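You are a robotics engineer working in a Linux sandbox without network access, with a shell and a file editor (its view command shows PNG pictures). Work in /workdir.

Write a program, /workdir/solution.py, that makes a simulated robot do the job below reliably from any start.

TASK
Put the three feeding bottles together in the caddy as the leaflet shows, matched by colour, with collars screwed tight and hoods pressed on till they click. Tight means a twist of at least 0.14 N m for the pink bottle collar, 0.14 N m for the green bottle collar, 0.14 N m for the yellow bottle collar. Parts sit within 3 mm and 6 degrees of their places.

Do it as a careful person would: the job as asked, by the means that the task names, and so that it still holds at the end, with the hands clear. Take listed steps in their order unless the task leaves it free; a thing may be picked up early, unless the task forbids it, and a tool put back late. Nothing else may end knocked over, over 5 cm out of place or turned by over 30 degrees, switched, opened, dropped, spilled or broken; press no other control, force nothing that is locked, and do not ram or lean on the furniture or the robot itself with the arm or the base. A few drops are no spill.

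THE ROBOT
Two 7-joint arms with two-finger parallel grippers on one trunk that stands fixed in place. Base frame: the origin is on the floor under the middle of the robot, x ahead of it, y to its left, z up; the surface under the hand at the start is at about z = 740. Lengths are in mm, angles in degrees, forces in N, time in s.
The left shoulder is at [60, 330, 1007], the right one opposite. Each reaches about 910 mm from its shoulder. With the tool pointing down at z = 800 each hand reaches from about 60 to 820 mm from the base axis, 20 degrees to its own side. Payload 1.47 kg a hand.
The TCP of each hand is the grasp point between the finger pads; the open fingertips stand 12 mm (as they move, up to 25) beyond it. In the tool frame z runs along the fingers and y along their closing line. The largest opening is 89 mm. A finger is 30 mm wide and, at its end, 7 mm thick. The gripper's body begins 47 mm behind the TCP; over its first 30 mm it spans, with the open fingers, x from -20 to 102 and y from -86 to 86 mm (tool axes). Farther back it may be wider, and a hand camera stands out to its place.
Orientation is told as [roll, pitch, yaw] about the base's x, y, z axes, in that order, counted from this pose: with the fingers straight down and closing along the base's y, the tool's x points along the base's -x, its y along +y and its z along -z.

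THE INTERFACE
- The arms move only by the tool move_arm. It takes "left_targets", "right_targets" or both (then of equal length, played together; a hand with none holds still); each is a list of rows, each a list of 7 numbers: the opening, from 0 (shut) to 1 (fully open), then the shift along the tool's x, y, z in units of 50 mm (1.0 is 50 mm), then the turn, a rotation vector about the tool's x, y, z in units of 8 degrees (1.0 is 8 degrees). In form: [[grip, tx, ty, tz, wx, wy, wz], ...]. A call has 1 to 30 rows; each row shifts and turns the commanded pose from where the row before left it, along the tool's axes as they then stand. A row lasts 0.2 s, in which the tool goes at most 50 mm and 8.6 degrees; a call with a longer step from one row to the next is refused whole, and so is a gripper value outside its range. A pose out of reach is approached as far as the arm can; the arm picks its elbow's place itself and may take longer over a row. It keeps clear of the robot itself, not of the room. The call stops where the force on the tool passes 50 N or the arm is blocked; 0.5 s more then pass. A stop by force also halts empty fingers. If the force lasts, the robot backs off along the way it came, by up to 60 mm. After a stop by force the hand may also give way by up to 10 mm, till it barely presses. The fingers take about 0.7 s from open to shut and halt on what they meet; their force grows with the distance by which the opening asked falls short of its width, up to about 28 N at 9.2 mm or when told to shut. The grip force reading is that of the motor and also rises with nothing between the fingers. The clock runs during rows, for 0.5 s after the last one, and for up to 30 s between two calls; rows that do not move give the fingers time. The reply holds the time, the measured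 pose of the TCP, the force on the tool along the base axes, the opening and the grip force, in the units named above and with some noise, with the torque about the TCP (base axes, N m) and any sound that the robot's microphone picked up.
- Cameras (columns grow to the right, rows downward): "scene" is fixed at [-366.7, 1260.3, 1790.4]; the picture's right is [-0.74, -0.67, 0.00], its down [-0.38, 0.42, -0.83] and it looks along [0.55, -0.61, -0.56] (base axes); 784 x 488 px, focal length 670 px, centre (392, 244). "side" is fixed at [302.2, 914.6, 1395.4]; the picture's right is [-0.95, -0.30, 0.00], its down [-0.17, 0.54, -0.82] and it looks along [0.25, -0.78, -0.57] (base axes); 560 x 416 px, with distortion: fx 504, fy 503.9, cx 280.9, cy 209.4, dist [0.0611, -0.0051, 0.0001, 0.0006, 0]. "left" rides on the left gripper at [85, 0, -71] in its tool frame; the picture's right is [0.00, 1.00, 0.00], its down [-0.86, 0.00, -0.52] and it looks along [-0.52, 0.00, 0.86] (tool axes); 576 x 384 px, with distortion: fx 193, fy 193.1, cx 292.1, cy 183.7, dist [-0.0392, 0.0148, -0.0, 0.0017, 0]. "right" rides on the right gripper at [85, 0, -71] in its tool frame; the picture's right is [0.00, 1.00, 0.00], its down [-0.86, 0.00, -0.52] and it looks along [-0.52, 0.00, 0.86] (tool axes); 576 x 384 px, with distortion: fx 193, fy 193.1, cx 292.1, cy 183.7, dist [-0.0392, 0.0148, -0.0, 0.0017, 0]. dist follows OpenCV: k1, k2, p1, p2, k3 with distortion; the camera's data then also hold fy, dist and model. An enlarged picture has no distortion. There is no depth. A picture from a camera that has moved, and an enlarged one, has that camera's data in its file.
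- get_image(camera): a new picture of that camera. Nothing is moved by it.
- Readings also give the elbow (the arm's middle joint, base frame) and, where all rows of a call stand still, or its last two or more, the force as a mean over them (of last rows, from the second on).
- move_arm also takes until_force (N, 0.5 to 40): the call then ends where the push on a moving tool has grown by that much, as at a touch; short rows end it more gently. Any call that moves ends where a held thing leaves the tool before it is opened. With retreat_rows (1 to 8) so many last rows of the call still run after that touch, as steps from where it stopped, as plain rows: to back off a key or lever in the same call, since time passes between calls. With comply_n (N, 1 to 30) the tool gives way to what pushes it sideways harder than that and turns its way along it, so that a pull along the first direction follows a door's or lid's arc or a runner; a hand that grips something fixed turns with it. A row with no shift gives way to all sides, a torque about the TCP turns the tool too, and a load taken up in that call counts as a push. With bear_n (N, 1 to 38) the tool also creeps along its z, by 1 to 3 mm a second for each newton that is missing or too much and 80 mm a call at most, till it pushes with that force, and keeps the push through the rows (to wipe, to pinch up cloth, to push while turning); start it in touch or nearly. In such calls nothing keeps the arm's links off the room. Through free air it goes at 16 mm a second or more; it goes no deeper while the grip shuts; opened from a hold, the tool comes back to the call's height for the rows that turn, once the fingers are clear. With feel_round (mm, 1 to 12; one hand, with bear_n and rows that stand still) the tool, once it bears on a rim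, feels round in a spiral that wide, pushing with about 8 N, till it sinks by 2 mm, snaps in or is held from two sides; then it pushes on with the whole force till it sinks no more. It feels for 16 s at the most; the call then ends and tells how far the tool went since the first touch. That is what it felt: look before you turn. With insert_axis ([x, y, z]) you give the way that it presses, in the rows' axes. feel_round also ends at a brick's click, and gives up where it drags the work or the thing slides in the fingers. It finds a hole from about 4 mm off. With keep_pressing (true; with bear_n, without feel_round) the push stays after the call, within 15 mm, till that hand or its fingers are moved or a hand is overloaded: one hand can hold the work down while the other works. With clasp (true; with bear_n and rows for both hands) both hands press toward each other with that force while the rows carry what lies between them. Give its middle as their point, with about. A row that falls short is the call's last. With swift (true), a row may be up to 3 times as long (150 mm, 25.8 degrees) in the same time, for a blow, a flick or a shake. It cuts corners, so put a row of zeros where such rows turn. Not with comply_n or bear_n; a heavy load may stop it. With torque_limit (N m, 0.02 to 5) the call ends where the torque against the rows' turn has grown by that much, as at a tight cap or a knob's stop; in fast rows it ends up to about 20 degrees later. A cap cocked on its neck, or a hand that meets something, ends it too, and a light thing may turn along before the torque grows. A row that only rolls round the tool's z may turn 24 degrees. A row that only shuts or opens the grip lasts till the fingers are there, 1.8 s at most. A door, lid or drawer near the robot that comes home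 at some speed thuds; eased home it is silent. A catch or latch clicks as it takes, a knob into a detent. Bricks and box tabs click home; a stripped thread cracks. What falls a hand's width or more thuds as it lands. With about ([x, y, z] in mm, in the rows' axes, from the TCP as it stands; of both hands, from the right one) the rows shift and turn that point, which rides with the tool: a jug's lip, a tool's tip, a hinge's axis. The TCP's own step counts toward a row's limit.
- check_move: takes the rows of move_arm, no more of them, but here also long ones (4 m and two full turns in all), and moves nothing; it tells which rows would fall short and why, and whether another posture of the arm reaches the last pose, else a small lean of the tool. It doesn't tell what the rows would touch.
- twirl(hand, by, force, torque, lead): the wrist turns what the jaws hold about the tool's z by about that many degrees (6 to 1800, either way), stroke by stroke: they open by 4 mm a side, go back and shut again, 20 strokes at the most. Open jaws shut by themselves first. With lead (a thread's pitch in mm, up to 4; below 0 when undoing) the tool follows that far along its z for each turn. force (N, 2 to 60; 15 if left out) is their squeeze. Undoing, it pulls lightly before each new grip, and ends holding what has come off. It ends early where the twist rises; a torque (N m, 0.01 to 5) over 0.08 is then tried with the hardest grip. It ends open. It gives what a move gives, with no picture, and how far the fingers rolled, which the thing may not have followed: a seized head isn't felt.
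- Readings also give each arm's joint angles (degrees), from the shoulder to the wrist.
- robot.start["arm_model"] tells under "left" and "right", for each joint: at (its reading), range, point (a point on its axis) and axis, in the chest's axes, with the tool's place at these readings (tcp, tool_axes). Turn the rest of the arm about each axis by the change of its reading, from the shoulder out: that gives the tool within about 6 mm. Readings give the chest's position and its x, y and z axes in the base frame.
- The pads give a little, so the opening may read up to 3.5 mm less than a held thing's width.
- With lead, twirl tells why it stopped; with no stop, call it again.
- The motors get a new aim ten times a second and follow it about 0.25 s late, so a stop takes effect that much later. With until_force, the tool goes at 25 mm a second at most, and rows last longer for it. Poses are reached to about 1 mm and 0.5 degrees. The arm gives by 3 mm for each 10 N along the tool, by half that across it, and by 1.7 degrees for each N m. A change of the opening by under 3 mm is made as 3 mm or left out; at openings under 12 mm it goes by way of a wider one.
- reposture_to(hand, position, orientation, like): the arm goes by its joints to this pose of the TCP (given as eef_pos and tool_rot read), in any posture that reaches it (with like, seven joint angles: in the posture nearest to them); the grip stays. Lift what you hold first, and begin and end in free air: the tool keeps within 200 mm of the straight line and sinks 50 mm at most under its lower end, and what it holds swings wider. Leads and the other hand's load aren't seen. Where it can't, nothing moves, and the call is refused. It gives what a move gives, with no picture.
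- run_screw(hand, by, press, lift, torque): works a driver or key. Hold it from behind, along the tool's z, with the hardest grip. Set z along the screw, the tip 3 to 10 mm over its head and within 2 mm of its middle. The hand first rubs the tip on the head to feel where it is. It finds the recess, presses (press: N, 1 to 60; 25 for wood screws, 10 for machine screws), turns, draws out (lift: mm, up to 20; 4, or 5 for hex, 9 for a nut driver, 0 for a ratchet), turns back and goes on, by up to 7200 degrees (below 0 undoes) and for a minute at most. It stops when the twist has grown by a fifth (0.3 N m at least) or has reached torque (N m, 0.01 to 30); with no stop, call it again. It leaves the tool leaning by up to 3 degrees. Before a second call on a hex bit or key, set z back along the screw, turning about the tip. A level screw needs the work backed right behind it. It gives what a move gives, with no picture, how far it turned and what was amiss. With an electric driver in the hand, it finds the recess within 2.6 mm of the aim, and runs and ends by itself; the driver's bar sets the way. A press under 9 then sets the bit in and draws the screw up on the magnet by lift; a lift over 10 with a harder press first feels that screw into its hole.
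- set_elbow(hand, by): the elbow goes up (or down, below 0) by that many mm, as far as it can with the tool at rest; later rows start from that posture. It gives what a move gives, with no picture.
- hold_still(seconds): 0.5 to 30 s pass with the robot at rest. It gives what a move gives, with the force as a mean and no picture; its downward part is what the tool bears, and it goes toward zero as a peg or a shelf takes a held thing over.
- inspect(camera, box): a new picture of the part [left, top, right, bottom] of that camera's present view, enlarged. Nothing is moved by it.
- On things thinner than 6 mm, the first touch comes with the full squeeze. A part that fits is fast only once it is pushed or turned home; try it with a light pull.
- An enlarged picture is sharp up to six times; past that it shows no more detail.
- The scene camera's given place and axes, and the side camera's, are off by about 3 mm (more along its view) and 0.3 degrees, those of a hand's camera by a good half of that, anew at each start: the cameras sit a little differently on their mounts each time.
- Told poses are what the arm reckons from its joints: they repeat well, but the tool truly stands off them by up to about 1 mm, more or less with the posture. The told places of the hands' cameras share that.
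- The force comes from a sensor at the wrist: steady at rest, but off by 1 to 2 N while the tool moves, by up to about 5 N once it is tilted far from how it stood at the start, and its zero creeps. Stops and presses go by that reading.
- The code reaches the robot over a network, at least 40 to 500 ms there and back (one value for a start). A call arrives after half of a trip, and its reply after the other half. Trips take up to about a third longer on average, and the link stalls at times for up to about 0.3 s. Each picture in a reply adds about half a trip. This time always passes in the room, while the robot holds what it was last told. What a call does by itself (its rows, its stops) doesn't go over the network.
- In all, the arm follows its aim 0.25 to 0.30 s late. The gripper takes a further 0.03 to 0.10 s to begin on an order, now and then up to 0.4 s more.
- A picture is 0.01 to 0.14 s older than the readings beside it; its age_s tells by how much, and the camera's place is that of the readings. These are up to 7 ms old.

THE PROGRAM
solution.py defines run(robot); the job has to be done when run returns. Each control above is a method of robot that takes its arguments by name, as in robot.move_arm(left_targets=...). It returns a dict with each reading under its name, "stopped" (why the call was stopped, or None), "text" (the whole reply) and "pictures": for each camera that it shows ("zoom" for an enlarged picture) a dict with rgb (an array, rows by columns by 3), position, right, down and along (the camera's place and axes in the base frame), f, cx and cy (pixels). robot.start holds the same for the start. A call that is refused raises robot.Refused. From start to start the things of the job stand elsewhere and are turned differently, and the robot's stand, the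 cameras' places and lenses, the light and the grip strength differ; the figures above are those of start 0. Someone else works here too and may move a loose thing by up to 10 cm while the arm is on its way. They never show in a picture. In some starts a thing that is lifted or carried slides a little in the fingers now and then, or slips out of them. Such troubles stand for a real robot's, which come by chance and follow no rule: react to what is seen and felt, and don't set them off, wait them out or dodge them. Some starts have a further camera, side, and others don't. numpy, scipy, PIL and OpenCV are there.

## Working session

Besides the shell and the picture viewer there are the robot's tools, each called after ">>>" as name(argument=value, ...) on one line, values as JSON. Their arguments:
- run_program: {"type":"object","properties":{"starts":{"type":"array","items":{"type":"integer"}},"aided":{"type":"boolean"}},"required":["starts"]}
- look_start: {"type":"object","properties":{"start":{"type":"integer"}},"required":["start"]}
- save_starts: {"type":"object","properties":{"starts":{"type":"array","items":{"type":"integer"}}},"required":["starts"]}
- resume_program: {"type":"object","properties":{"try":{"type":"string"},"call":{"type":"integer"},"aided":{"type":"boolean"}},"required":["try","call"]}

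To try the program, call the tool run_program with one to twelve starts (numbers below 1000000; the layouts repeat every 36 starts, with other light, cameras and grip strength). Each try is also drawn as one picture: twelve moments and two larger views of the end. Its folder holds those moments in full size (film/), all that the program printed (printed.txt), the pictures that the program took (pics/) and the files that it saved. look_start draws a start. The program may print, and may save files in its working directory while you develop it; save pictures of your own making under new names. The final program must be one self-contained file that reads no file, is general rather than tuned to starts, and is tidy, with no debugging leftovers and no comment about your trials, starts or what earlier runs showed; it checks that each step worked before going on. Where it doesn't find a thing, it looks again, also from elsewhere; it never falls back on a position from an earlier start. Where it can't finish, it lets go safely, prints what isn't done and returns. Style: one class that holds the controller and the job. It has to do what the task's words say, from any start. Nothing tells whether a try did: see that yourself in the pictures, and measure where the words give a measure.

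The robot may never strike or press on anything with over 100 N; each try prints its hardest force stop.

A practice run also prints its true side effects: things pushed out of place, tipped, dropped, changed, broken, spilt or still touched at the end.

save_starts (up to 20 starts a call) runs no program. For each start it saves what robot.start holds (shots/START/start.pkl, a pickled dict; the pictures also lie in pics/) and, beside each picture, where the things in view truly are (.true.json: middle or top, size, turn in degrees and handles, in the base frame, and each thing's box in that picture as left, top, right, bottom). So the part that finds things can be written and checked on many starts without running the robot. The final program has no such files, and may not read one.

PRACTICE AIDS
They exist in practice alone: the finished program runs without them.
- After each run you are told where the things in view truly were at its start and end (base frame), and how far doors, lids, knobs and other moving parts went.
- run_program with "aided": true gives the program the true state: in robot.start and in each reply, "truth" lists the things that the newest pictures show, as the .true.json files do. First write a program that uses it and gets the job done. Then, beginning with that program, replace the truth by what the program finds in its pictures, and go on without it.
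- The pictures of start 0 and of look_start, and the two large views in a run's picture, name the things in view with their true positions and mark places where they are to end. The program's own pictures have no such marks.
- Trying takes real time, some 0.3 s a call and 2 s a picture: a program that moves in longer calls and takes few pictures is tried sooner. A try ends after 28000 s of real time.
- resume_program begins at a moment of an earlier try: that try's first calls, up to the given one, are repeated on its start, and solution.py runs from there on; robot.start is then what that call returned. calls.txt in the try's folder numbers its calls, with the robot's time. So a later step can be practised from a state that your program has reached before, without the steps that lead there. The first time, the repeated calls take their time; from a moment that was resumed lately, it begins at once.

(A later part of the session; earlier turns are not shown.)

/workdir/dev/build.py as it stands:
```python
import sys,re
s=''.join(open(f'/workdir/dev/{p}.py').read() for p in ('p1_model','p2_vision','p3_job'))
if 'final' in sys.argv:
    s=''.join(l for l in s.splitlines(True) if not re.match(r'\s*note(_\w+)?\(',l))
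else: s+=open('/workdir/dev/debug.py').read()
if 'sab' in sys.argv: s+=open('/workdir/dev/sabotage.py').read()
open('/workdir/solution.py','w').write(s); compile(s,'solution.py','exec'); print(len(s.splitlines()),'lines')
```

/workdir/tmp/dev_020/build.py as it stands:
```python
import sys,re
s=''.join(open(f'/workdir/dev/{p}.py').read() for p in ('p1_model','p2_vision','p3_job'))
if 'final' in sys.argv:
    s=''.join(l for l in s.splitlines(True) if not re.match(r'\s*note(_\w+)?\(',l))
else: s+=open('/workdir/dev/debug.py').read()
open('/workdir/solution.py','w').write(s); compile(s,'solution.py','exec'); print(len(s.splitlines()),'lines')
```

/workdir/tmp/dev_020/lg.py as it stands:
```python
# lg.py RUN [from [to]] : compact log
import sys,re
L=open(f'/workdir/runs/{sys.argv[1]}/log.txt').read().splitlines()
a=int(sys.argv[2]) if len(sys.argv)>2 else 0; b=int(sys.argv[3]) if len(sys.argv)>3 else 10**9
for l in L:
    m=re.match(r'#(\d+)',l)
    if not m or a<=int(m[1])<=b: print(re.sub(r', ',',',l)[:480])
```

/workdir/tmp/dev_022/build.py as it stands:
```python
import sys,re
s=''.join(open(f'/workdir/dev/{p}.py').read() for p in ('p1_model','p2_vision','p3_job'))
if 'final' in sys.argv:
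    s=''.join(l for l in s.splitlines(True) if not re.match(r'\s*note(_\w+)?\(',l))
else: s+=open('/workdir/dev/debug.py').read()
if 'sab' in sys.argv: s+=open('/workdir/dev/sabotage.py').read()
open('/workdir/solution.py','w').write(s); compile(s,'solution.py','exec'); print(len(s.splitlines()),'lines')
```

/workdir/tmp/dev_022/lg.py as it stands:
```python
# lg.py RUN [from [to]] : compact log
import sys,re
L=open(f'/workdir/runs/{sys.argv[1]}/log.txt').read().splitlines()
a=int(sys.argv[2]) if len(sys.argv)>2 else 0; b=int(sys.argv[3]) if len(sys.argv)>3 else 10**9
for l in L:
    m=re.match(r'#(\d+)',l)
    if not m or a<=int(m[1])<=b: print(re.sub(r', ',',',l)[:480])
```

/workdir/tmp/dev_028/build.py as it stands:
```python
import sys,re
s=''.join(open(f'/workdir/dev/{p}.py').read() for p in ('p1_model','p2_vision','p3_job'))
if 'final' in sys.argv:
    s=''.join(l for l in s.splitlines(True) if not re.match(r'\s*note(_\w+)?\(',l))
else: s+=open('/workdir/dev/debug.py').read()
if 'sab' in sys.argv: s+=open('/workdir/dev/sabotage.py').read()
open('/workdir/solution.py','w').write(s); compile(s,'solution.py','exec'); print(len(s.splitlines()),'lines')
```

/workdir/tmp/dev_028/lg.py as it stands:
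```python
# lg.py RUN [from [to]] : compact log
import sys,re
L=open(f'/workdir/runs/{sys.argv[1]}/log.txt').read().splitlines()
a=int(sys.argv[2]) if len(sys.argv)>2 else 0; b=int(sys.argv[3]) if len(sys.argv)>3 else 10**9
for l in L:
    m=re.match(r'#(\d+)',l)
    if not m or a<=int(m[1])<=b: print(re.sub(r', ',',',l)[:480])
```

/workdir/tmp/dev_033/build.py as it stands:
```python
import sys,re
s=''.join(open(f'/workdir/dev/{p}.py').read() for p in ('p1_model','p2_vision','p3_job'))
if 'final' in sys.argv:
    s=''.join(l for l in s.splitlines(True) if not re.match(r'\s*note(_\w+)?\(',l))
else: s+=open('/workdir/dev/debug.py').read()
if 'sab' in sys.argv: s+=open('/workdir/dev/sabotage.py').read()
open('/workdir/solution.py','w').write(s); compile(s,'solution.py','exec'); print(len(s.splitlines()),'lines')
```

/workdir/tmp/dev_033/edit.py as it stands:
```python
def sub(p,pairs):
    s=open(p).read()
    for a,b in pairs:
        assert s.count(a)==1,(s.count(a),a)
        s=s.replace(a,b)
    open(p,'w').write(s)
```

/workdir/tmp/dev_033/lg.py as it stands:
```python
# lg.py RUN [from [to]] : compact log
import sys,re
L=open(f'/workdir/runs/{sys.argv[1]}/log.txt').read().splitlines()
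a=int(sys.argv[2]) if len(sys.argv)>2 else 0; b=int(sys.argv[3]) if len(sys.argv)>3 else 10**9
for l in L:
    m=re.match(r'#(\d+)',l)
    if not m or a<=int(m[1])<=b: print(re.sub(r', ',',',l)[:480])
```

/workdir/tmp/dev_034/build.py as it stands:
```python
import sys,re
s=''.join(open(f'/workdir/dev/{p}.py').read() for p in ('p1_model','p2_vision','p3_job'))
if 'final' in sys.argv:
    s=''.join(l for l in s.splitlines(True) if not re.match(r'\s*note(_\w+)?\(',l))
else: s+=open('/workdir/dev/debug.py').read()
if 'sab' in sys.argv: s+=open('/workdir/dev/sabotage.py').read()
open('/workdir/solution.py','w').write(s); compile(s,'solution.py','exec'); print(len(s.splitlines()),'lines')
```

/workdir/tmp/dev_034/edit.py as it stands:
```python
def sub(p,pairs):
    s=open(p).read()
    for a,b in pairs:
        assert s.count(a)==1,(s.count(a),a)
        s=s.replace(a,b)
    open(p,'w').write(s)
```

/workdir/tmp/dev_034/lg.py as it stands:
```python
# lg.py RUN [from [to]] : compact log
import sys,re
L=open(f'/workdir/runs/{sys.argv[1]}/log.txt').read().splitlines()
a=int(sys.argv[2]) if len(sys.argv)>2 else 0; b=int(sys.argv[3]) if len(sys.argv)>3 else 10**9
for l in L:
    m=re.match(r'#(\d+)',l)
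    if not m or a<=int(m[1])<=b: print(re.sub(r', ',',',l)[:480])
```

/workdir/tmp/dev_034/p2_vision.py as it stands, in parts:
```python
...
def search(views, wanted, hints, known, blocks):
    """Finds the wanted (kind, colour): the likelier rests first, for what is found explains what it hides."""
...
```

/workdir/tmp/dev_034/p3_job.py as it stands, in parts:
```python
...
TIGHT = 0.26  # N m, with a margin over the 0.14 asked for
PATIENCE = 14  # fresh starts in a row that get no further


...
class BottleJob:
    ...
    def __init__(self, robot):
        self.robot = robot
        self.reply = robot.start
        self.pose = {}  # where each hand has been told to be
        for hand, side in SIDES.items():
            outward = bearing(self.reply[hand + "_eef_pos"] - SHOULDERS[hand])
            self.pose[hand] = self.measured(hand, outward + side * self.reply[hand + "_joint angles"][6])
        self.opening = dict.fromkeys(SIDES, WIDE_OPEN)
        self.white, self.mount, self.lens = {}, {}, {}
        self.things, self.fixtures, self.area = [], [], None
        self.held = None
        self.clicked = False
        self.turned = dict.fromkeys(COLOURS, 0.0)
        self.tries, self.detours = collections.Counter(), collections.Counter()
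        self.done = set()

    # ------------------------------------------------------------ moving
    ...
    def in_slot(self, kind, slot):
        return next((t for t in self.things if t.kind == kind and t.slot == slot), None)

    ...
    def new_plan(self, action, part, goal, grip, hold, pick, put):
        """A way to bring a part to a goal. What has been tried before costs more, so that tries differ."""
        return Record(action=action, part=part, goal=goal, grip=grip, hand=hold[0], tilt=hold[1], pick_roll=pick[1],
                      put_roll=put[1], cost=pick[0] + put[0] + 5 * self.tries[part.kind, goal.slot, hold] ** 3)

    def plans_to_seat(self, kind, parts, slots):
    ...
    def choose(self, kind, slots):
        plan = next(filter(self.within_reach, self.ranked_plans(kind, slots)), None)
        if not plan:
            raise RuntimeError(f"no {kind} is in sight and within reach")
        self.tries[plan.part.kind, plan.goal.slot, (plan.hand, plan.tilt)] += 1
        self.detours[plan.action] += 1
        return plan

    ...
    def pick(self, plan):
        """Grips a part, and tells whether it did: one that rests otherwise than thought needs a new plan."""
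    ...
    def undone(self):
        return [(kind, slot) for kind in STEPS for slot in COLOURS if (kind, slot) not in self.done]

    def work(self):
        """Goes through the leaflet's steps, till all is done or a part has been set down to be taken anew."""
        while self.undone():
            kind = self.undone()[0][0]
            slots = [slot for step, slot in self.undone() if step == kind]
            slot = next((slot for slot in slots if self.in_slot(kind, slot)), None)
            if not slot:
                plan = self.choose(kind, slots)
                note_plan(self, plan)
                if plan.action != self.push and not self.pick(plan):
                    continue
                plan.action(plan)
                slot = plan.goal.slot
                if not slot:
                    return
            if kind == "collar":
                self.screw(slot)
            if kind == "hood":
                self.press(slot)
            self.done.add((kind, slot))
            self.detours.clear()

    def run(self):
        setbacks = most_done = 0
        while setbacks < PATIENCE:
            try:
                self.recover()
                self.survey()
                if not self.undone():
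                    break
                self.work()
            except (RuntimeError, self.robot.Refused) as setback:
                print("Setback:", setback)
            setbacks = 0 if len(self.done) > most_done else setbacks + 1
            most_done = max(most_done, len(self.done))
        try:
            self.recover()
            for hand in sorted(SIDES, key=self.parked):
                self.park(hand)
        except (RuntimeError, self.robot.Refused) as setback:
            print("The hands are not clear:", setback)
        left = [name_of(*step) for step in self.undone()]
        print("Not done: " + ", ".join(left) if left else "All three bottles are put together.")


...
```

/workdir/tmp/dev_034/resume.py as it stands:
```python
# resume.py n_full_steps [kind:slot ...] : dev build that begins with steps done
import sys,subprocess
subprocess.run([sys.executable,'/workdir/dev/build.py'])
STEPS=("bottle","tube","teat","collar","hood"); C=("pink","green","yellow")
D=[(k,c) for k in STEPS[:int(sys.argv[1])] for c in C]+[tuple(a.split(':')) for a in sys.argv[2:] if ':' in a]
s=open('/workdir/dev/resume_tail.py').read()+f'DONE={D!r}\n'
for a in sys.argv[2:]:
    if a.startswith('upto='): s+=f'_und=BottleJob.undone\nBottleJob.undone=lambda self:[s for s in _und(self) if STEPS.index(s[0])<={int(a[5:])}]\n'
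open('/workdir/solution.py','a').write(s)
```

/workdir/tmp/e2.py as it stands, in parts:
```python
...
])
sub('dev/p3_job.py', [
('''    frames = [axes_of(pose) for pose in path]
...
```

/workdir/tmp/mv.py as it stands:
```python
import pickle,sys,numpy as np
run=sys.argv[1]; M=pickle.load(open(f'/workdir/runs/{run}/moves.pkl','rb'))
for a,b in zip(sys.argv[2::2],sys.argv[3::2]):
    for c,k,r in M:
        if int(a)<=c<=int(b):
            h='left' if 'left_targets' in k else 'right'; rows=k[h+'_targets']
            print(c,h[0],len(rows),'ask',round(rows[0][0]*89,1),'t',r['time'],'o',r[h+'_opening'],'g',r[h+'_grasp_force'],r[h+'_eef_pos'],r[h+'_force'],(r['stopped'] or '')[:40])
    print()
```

View /workdir/tmp/m.png

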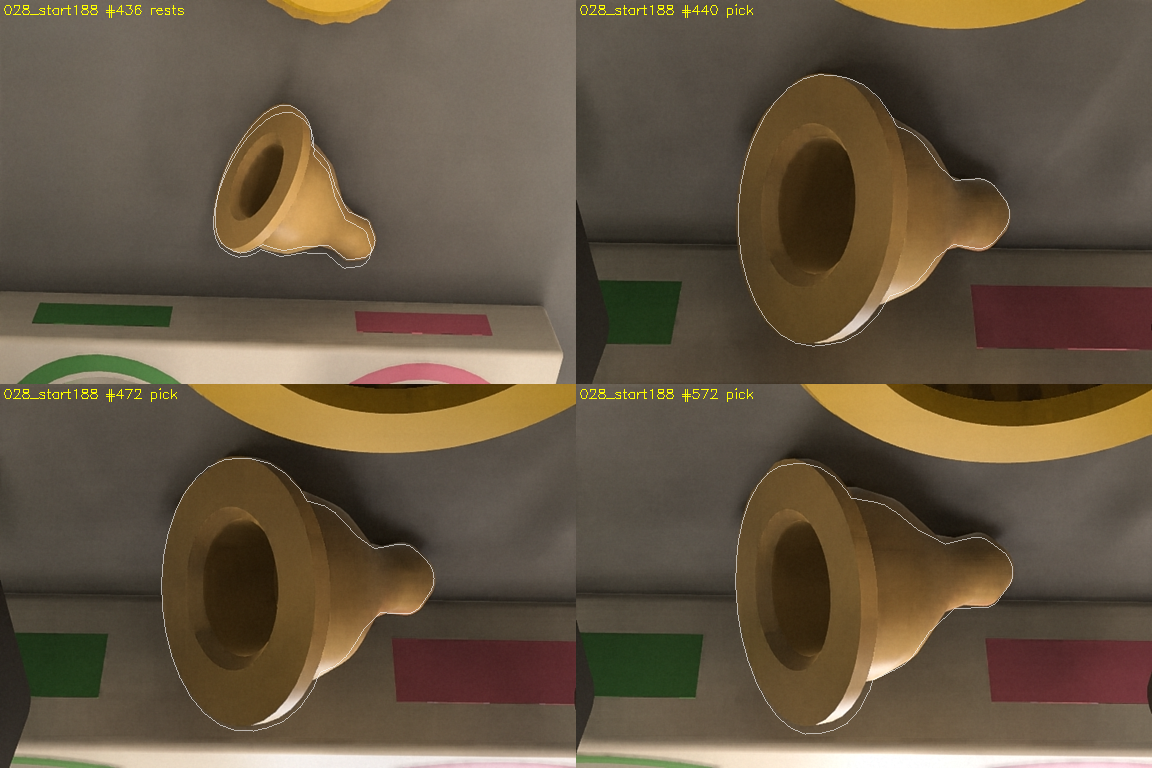

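```bash
cd /workdir && grep -H "LOST" runs/*/log.txt | sed 's/runs\///; s/\/log.txt//' | cut -c1-130; python dev/lg.py 034_start222 140 156 | cut -c1-150; python dev/looks.py 034_start229 203 207 298 302
```

```text
016_start1:#143 LOST teat foot [566.3, -196.0, 805.8] from [565.6, -196.1, 770.7] t 223.30
016_start1:#175 LOST teat foot [565.1, -195.4, 826.9] from [566.2, -196.0, 770.8] t 277.20
016_start21:#32 LOST bottle foot [577.0, 348.6, 889.8] from [602.6, 477.5, 827.4] t 53.10
016_start21:#277 LOST tube foot [425.5, -360.2, 916.9] from [357.1, -333.8, 777.7] t 375.90
016_start4:#31 LOST bottle foot [761.6, 170.7, 888.0] from [765.0, 170.3, 830.5] t 54.60
020_start2:#140 LOST tube foot [837.5, -99.2, 910.5] from [825.4, -102.8, 821.0] t 202.60
020_start2:#191 LOST teat foot [661.0, -267.1, 775.0] from [659.9, -266.7, 770.8] t 300.60
020_start2:#225 LOST teat foot [728.7, -276.1, 827.5] from [730.3, -275.2, 772.6] t 361.40
020_start2:#258 LOST teat foot [660.4, -266.7, 794.2] from [660.4, -267.0, 770.8] t 422.60
020_start2:#401 LOST teat foot [727.6, -277.8, 801.1] from [723.2, -279.0, 774.6] t 659.00
020_start27:#154 LOST teat foot [561.4, -461.3, 774.5] from [560.9, -460.9, 770.8] t 269.70
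020_start27:#208 LOST teat foot [561.0, -461.0, 831.4] from [562.7, -462.2, 773.8] t 367.40
020_start27:#559 LOST hood foot [683.6, 283.8, 940.3] from [685.3, 283.8, 774.3] t 1086.50
022_start12:#303 LOST teat foot [755.2, -58.4, 938.4] from [755.4, -59.0, 775.5] t 519.20
022_start16:#136 LOST tube foot [545.7, -67.5, 912.1] from [544.6, -67.9, 820.9] t 214.40
022_start31:#53 LOST bottle foot [736.0, 204.7, 895.2] from [737.4, 203.7, 829.2] t 105.20
023_start13:#110 LOST bottle foot [512.6, 209.5, 921.8] from [638.6, 217.0, 781.4] t 241.10
023_start13:#145 LOST bottle foot [530.9, 235.5, 921.9] from [572.5, 315.6, 775.6] t 334.70
023_start14:#202 LOST tube foot [606.6, 222.0, 914.8] from [535.5, 257.0, 775.8] t 387.40
023_start14:#636 LOST tube foot [614.4, 255.5, 871.5] from [538.6, 244.9, 777.3] t 1383.30
023_start14:#910 LOST teat foot [580.7, 236.2, 819.9] from [556.7, 240.5, 770.1] t 1934.00
023_start14:#1111 LOST teat foot [580.1, 265.5, 801.1] from [551.6, 270.4, 770.8] t 2353.90
023_start6:#833 LOST teat foot [717.5, 132.4, 857.7] from [729.5, 149.3, 772.0] t 1901.50
023_start6:#897 LOST teat foot [733.6, 135.8, 867.2] from [743.1, 153.2, 772.9] t 2057.30
023_start7:#203 LOST tube foot [619.0, 148.4, 939.9] from [602.3, 163.1, 793.5] t 368.20
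024_start128:#218 LOST collar foot [532.6, -215.1, 938.7] from [447.3, -462.6, 764.0] t 315.70
025_start144:#120 LOST tube foot [473.7, 45.3, 910.7] from [743.7, -130.9, 824.7] t 221.50
025_start145:#75 LOST bottle foot [568.7, 136.2, 895.6] from [744.4, 268.9, 829.2] t 137.20
025_start166:#354 LOST collar foot [357.7, 56.8, 938.8] from [416.3, -276.3, 764.9] t 744.10
025_start166:#462 LOST collar foot [467.9, -142.5, 939.5] from [290.3, -381.8, 768.9] t 960.00
025_start171:#181 LOST teat foot [636.9, -11.3, 940.0] from [555.5, -176.2, 773.8] t 334.10
026_start171:#58 LOST teat foot [572.2, 105.9, 931.5] from [611.4, -101.7, 770.8] t 444.90
027_start171:#34 LOST teat foot [684.2, -12.9, 938.9] from [724.1, -402.1, 773.7] t 405.60
028_start186:#176 LOST bottle foot [548.7, 46.9, 915.8] from [688.4, 227.4, 774.8] t 448.30
028_start186:#398 LOST teat foot [524.7, -290.1, 794.4] from [524.9, -290.1, 770.9] t 944.00
028_start189:#112 LOST tube foot [748.6, -261.6, 909.1] from [752.1, -261.2, 823.9] t 189.10
030_start188:#65 LOST teat foot [564.2, -105.1, 761.2] from [551.5, -100.0, 772.3] t 830.00
034_start217:#204 LOST teat foot [757.6, 14.1, 939.7] from [756.6, 14.0, 774.4] t 317.60
034_start217:#335 LOST teat foot [575.4, -221.1, 938.3] from [577.2, -220.3, 773.8] t 584.00
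#140 touch [0.5,-0.3,0.1] [0.1,-0.6,1.0]
#143   place tube blue [530.4,121.9,817.0] d 0.53 0.95 973
#145 PLAN teat yellow -> yellow right 0 0.00 [525.6,-290.2,740.0] 0 [0.0,0.0,4.9] [0.0,0.0,37.2] t 246.90
#147   pick teat yellow [524.9,-289.4,740.0] d 1.14 0.95 978
#151   pick teat yellow [525.5,-289.4,740.0] d 0.60 0.93 987
#153    >> ['stopped in row 1 (right hand): the held thing left the tool; the commanded pose is now the measured one']
#153 PRINT Setback: a part has slipped out of the fingers
```

View /workdir/tmp/m.png

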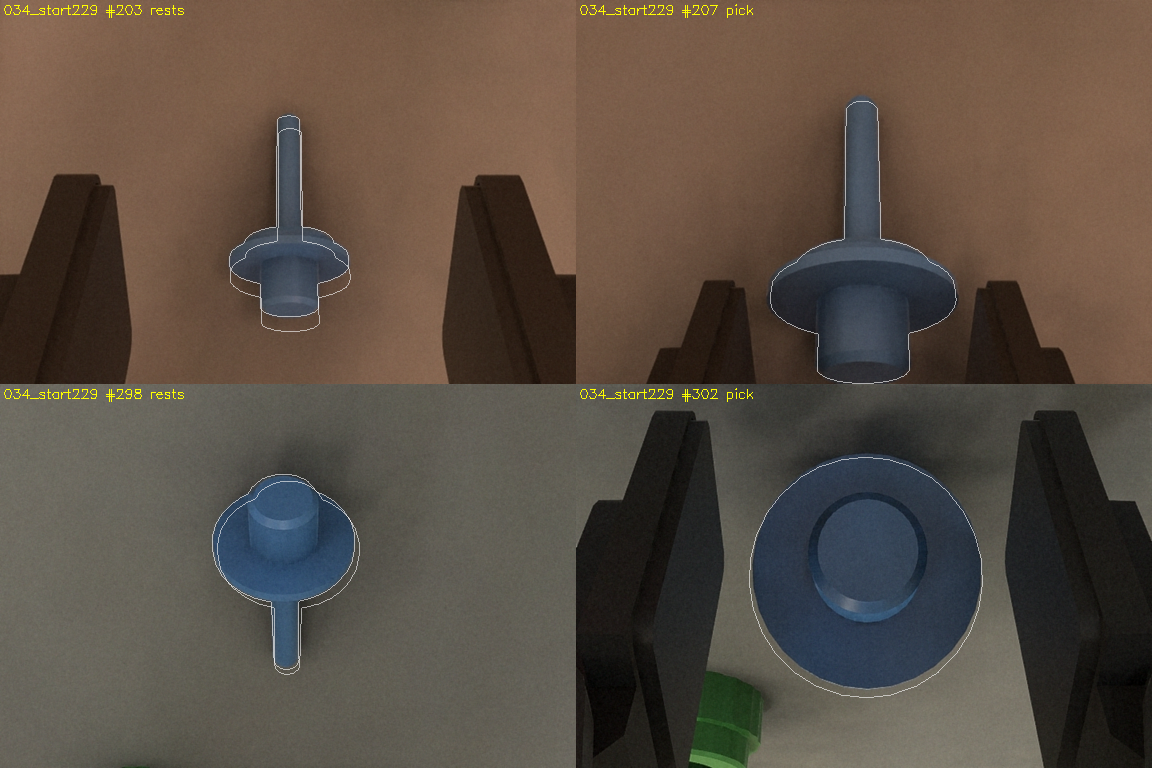

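```bash
cd /workdir; python tmp/mv.py 034_start222 150 155; python dev/lg.py 034_start222 154 186 | grep "teat\|width" | cut -c1-140; python - <<'E'
import glob,re,numpy as np
W=[]
for f in sorted(glob.glob('/workdir/runs/0[23][0-9]*/log.txt')):
    cur=None;w=[]
    for l in open(f):
        m=re.search(r'PLAN (\w+) \w+ -> (\w+) (\w+) (-?\d+)',l)
        if 'PLAN' in l: cur=m[1] if m else None
        m2=re.search(r'width (\S+) (\S+)',l)
        if m2 and cur=='teat': w.append((float(m2[1]),float(m2[2])))
    if w: W+=w
W=np.array(W); print(len(W),np.percentile(W,[0,5,50,95,100],axis=0).T)
E
sed -n '/^335\b/,+1p' runs/034_start217/calls.txt | cut -c1-200
```

```text
150 r 6 ask 48.0 t 256.4 o 47.2 g 0.0 [524.7, -287.9, 771.4] [-0.4, -0.1, 0.1] 
152 r 2 ask 48.0 t 257.7 o 47.2 g 0.0 [526.4, -289.5, 770.7] [-0.5, 0.0, 0.3] 
153 r 1 ask 21.0 t 259.8 o 24.0 g 8.8 [526.2, -289.4, 770.8] [-0.4, 0.2, -0.1] stopped in row 1 (right hand): the held 
154 r 1 ask 70.0 t 261.1 o 70.0 g 0.0 [526.3, -289.4, 770.8] [-0.4, 0.1, -0.1] 
155 r 4 ask 70.0 t 262.5 o 70.0 g 0.0 [526.0, -289.4, 935.2] [-0.5, 0.0, -0.1] 

#178 PLAN teat yellow -> green right 0 0.63 [527.2,-290.1,740.0] 0 [0.0,0.0,4.9] [0.0,0.0,43.8] t 294.50
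#180   pick teat yellow [526.1,-289.6,740.0] d 1.18 0.95 977
#184   pick teat yellow [527.0,-289.5,740.0] d 0.90 0.94 987
#186 width 22.00 4.90 [0.3,-0.1,-1.4]
186 [[20.    22.    23.1   25.9   27.6  ]
 [ 0.     3.425  6.8   10.175 23.1  ]]
335 584.0 s move_arm
336 585.3 s move_arm
```

```bash
cd /workdir
cat > tmp/e3.py <<'E'
import sys; sys.path.insert(0,'dev')
from edit import sub
sub('dev/p3_job.py', [
('''PATIENCE = 14  # fresh starts in a row that get no further
''','''PATIENCE = 14  # a bottle is given up after so many setbacks in a row
'''),
('''        self.done = set()
''','''        self.done, self.given_up = set(), set()
'''),
('''        return Record(action=action, part=part, goal=goal, grip=grip, hand=hold[0], tilt=hold[1], pick_roll=pick[1],
                      put_roll=put[1], cost=pick[0] + put[0] + 5 * self.tries[part.kind, goal.slot, hold] ** 3)
''','''        hand, tilt = hold
        manner = part.kind, goal.slot, hand, round(tilt / 20)
        return Record(action=action, part=part, goal=goal, grip=grip, hand=hand, tilt=tilt, manner=manner,
                      pick_roll=pick[1], put_roll=put[1], cost=pick[0] + put[0] + 5 * self.tries[manner] ** 3)
'''),
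('''        self.tries[plan.part.kind, plan.goal.slot, (plan.hand, plan.tilt)] += 1
''','''        self.tries[plan.manner] += 1
'''),
('''    def work(self):
        """Goes through the leaflet's steps, till all is done or a part has been set down to be taken anew."""
        while self.undone():
            kind = self.undone()[0][0]
            slots = [slot for step, slot in self.undone() if step == kind]
            slot = next((slot for slot in slots if self.in_slot(kind, slot)), None)
            if not slot:
                plan = self.choose(kind, slots)
''','''    def ahead(self):
        """The steps to be taken, in order: a part that has been set in is fastened before the next is fetched."""
        steps = [(kind, slot) for kind, slot in self.undone() if slot not in self.given_up]
        return sorted(steps, key=lambda step: (STEPS.index(step[0]), not self.in_slot(*step)))

    def work(self):
        """Goes through the leaflet's steps, till all is done or a part has been set down to be taken anew."""
        while self.ahead():
            kind, slot = self.ahead()[0]
            if not self.in_slot(kind, slot):
                plan = self.choose(kind, [slot for step, slot in self.ahead() if step == kind])
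'''),
('''                if not self.undone():
                    break
''','''                if not self.ahead():
                    break
'''),
('''            most_done = max(most_done, len(self.done))
''','''            most_done = max(most_done, len(self.done))
            if setbacks == PATIENCE and self.ahead():
                self.given_up.add(self.ahead()[0][1])
                setbacks = 0
'''),
])
E
python tmp/e3.py && python dev/resume.py 2 teat:pink teat:green && echo "PATIENCE = 2" >> solution.py && sed -n '/# -* the job/,/^def run/p' dev/p3_job.py
```

```text
1663 lines
    # ------------------------------------------------------------ the job

    def undone(self):
        return [(kind, slot) for kind in STEPS for slot in COLOURS if (kind, slot) not in self.done]

    def ahead(self):
        """The steps to be taken, in order: a part that has been set in is fastened before the next is fetched."""
        steps = [(kind, slot) for kind, slot in self.undone() if slot not in self.given_up]
        return sorted(steps, key=lambda step: (STEPS.index(step[0]), not self.in_slot(*step)))

    def work(self):
        """Goes through the leaflet's steps, till all is done or a part has been set down to be taken anew."""
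        while self.ahead():
            kind, slot = self.ahead()[0]
            if not self.in_slot(kind, slot):
                plan = self.choose(kind, [slot for step, slot in self.ahead() if step == kind])
                note_plan(self, plan)
                if plan.action != self.push and not self.pick(plan):
                    continue
                plan.action(plan)
                slot = plan.goal.slot
                if not slot:
                    return
            if kind == "collar":
                self.screw(slot)
            if kind == "hood":
                self.press(slot)
            self.done.add((kind, slot))
            self.detours.clear()

    def run(self):
        setbacks = most_done = 0
        while setbacks < PATIENCE:
            try:
                self.recover()
                self.survey()
                if not self.ahead():
                    break
                self.work()
            except (RuntimeError, self.robot.Refused) as setback:
                print("Setback:", setback)
            setbacks = 0 if len(self.done) > most_done else setbacks + 1
            most_done = max(most_done, len(self.done))
            if setbacks == PATIENCE and self.ahead():
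                self.given_up.add(self.ahead()[0][1])
                setbacks = 0
        try:
            self.recover()
            for hand in sorted(SIDES, key=self.parked):
                self.park(hand)
        except (RuntimeError, self.robot.Refused) as setback:
            print("The hands are not clear:", setback)
        left = [name_of(*step) for step in self.undone()]
        print("Not done: " + ", ".join(left) if left else "All three bottles are put together.")


def run(robot):
```

>>> resume_program(try="034_start217", call=336)

```text
start 217: the program ran to its end; ended at 1181 s after 318 calls; force stops 0; side effects: bot teat1 on the floor; picture: runs/035_start217/film.png
truly, at the start (base frame, mm): bottle caddy middle [579.0, 44.0, 755.0], turned 96.0 degrees; pink feeding bottle middle [709.0, 356.0, 800.0], turned -8.0 degrees; vent tube middle [456.0, 64.0, 773.0], turned 44.0 degrees; teat middle [730.0, -385.0, 761.0], turned 73.0 degrees; green feeding bottle middle [713.0, 168.0, 800.0], turned -112.0 degrees; vent tube middle [776.0, -126.0, 773.0], turned 58.0 degrees; teat middle [757.0, 14.0, 761.0], turned 115.0 degrees; yellow feeding bottle middle [742.0, 271.0, 800.0], turned -150.0 degrees; vent tube middle [691.0, 89.0, 773.0], turned -163.0 degrees; teat middle [565.0, -197.0, 761.0], turned -82.0 degrees; pink bottle collar middle [501.0, -209.0, 750.0], turned -177.0 degrees; pink bottle hood middle [565.0, 414.0, 765.0], turned 121.0 degrees; green bottle collar middle [503.0, -396.0, 750.0], turned -41.0 degrees; green bottle hood middle [602.0, 288.0, 765.0], turned -70.0 degrees; yellow bottle collar middle [426.0, -82.0, 750.0], turned 45.0 degrees; yellow bottle hood middle [437.0, 264.0, 765.0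], turned 82.0 degrees
truly, at the end (base frame, mm): bottle caddy middle [581.0, 45.0, 755.0], turned 96.0 degrees; pink feeding bottle middle [591.0, -50.0, 806.0], turned -50.0 degrees; vent tube middle [591.0, -50.0, 850.0], turned -7.0 degrees; teat middle [591.0, -50.0, 890.0], turned 81.0 degrees; green feeding bottle middle [582.0, 45.0, 806.0], turned -162.0 degrees; vent tube middle [582.0, 44.0, 850.0], turned 59.0 degrees; teat middle [439.0, 60.0, 11.0], turned 161.0 degrees; yellow feeding bottle middle [571.0, 139.0, 806.0], turned -166.0 degrees; vent tube middle [572.0, 138.0, 850.0], turned -163.0 degrees; teat middle [581.0, 44.0, 890.0], turned -82.0 degrees; pink bottle collar middle [591.0, -50.0, 865.0], turned 175.0 degrees; pink bottle hood middle [591.0, -50.0, 893.0], turned 75.0 degrees; green bottle collar middle [582.0, 45.0, 865.0], turned -17.0 degrees; green bottle hood middle [582.0, 45.0, 893.0], turned -94.0 degrees; yellow bottle collar middle [426.0, -82.0, 750.0], turned 44.0 degrees; yellow bottle hood middle [437.0, 264.0, 765.0], turned 82.0 degrees
Setback: no teat is in sight and within reach
Setback: no teat is in sight and within reach
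Setback: no teat is in sight and within reach
Not done: the teat of the yellow bottle, the collar of the yellow bottle, the hood of the yellow bottle
```

```bash
cd /workdir && python dev/build.py final && rm -rf tmp/dev_036 && mkdir tmp/dev_036 && cp dev/*.py tmp/dev_036/ && cp solution.py tmp/solution_036_final.py && awk 'length>120' solution.py | wc -l && grep -n "note\|open(\|pickle\|truth\|LOG\|start[0-9]\|trial\|debug" solution.py; grep -n "print(" solution.py; grep -n "#" solution.py | grep -v -- "-----" | cut -c1-170
```

```text
1511 lines
0
1494:                print("Setback:", setback)
1505:            print("The hands are not clear:", setback)
1507:        print("Not done: " + ", ".join(left) if left else "All three bottles are put together.")
23:PART_COLOURS = {"tube": "blue", "teat": "yellow"}  # the other parts have their bottle's colour
25:# Slices from the foot up: (height, radius, height, radius, whether it has the part's colour).
26:# A "ring" is the coloured mark round a hole of the caddy.
37:# How far from upright a part's axis can come to rest on the table.
42:CELL = 2  # of the plan, a grid of places over the table
45:# Colour classes: hue from, hue to, and the saturations between which a pixel begins to count.
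164:    pixels = pixels - 0.5 * outward / (np.hypot(*outward.T)[:, None] + 0.5)  # filling adds half a pixel
388:            # Collar and teat together look much like a hood.
483:# A pose is [x, y, z, lean towards x, lean towards y, heading]. The heading is that of the tool's x, where
484:# the camera sits; it is never wrapped, so that the wrist is not wound past its stop.
493:GIVE_DOWN, GIVE_SIDEWAYS = 0.77, 0.25  # mm by which the arm yields to a newton
495:AWKWARD, NO_WAY = 300.0, 1000.0  # costs of a plan
497:# How far up a part the fingertips stay, its width there (give or take the slack), the openings that hold it and
498:# free it, and how far the tool can be tilted against its axis. A rough grip takes a lying part from any side.
507:STEM_GRIP = Grip(low=6, width=8, free=34)  # for a tube that rests on its knob
511:# The slants at which a part may be let go on the table, each with its cost: up to 50 it falls upright.
514:# The height of each part's foot once it is set in, and how far above that it is lined up.
517:# A part that comes to a stop less far above its seat than this has gone in.
520:TIGHT = 0.26  # N m, with a margin over the 0.14 asked for
521:PATIENCE = 14  # a bottle is given up after so many setbacks in a row
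577:    aside = np.clip(28 * sin, -7, 7) * (1 if axis[2] > -0.6 else -1)  # a tilted finger holds near its lower corner
735:        self.pose = {}  # where each hand has been told to be
1117:                if slant > 60:  # a lying part is best taken from across the arm, and is to lie otherwise than now
1342:        if kind == "tube":  # its stem and plug are now inside the bottle
```

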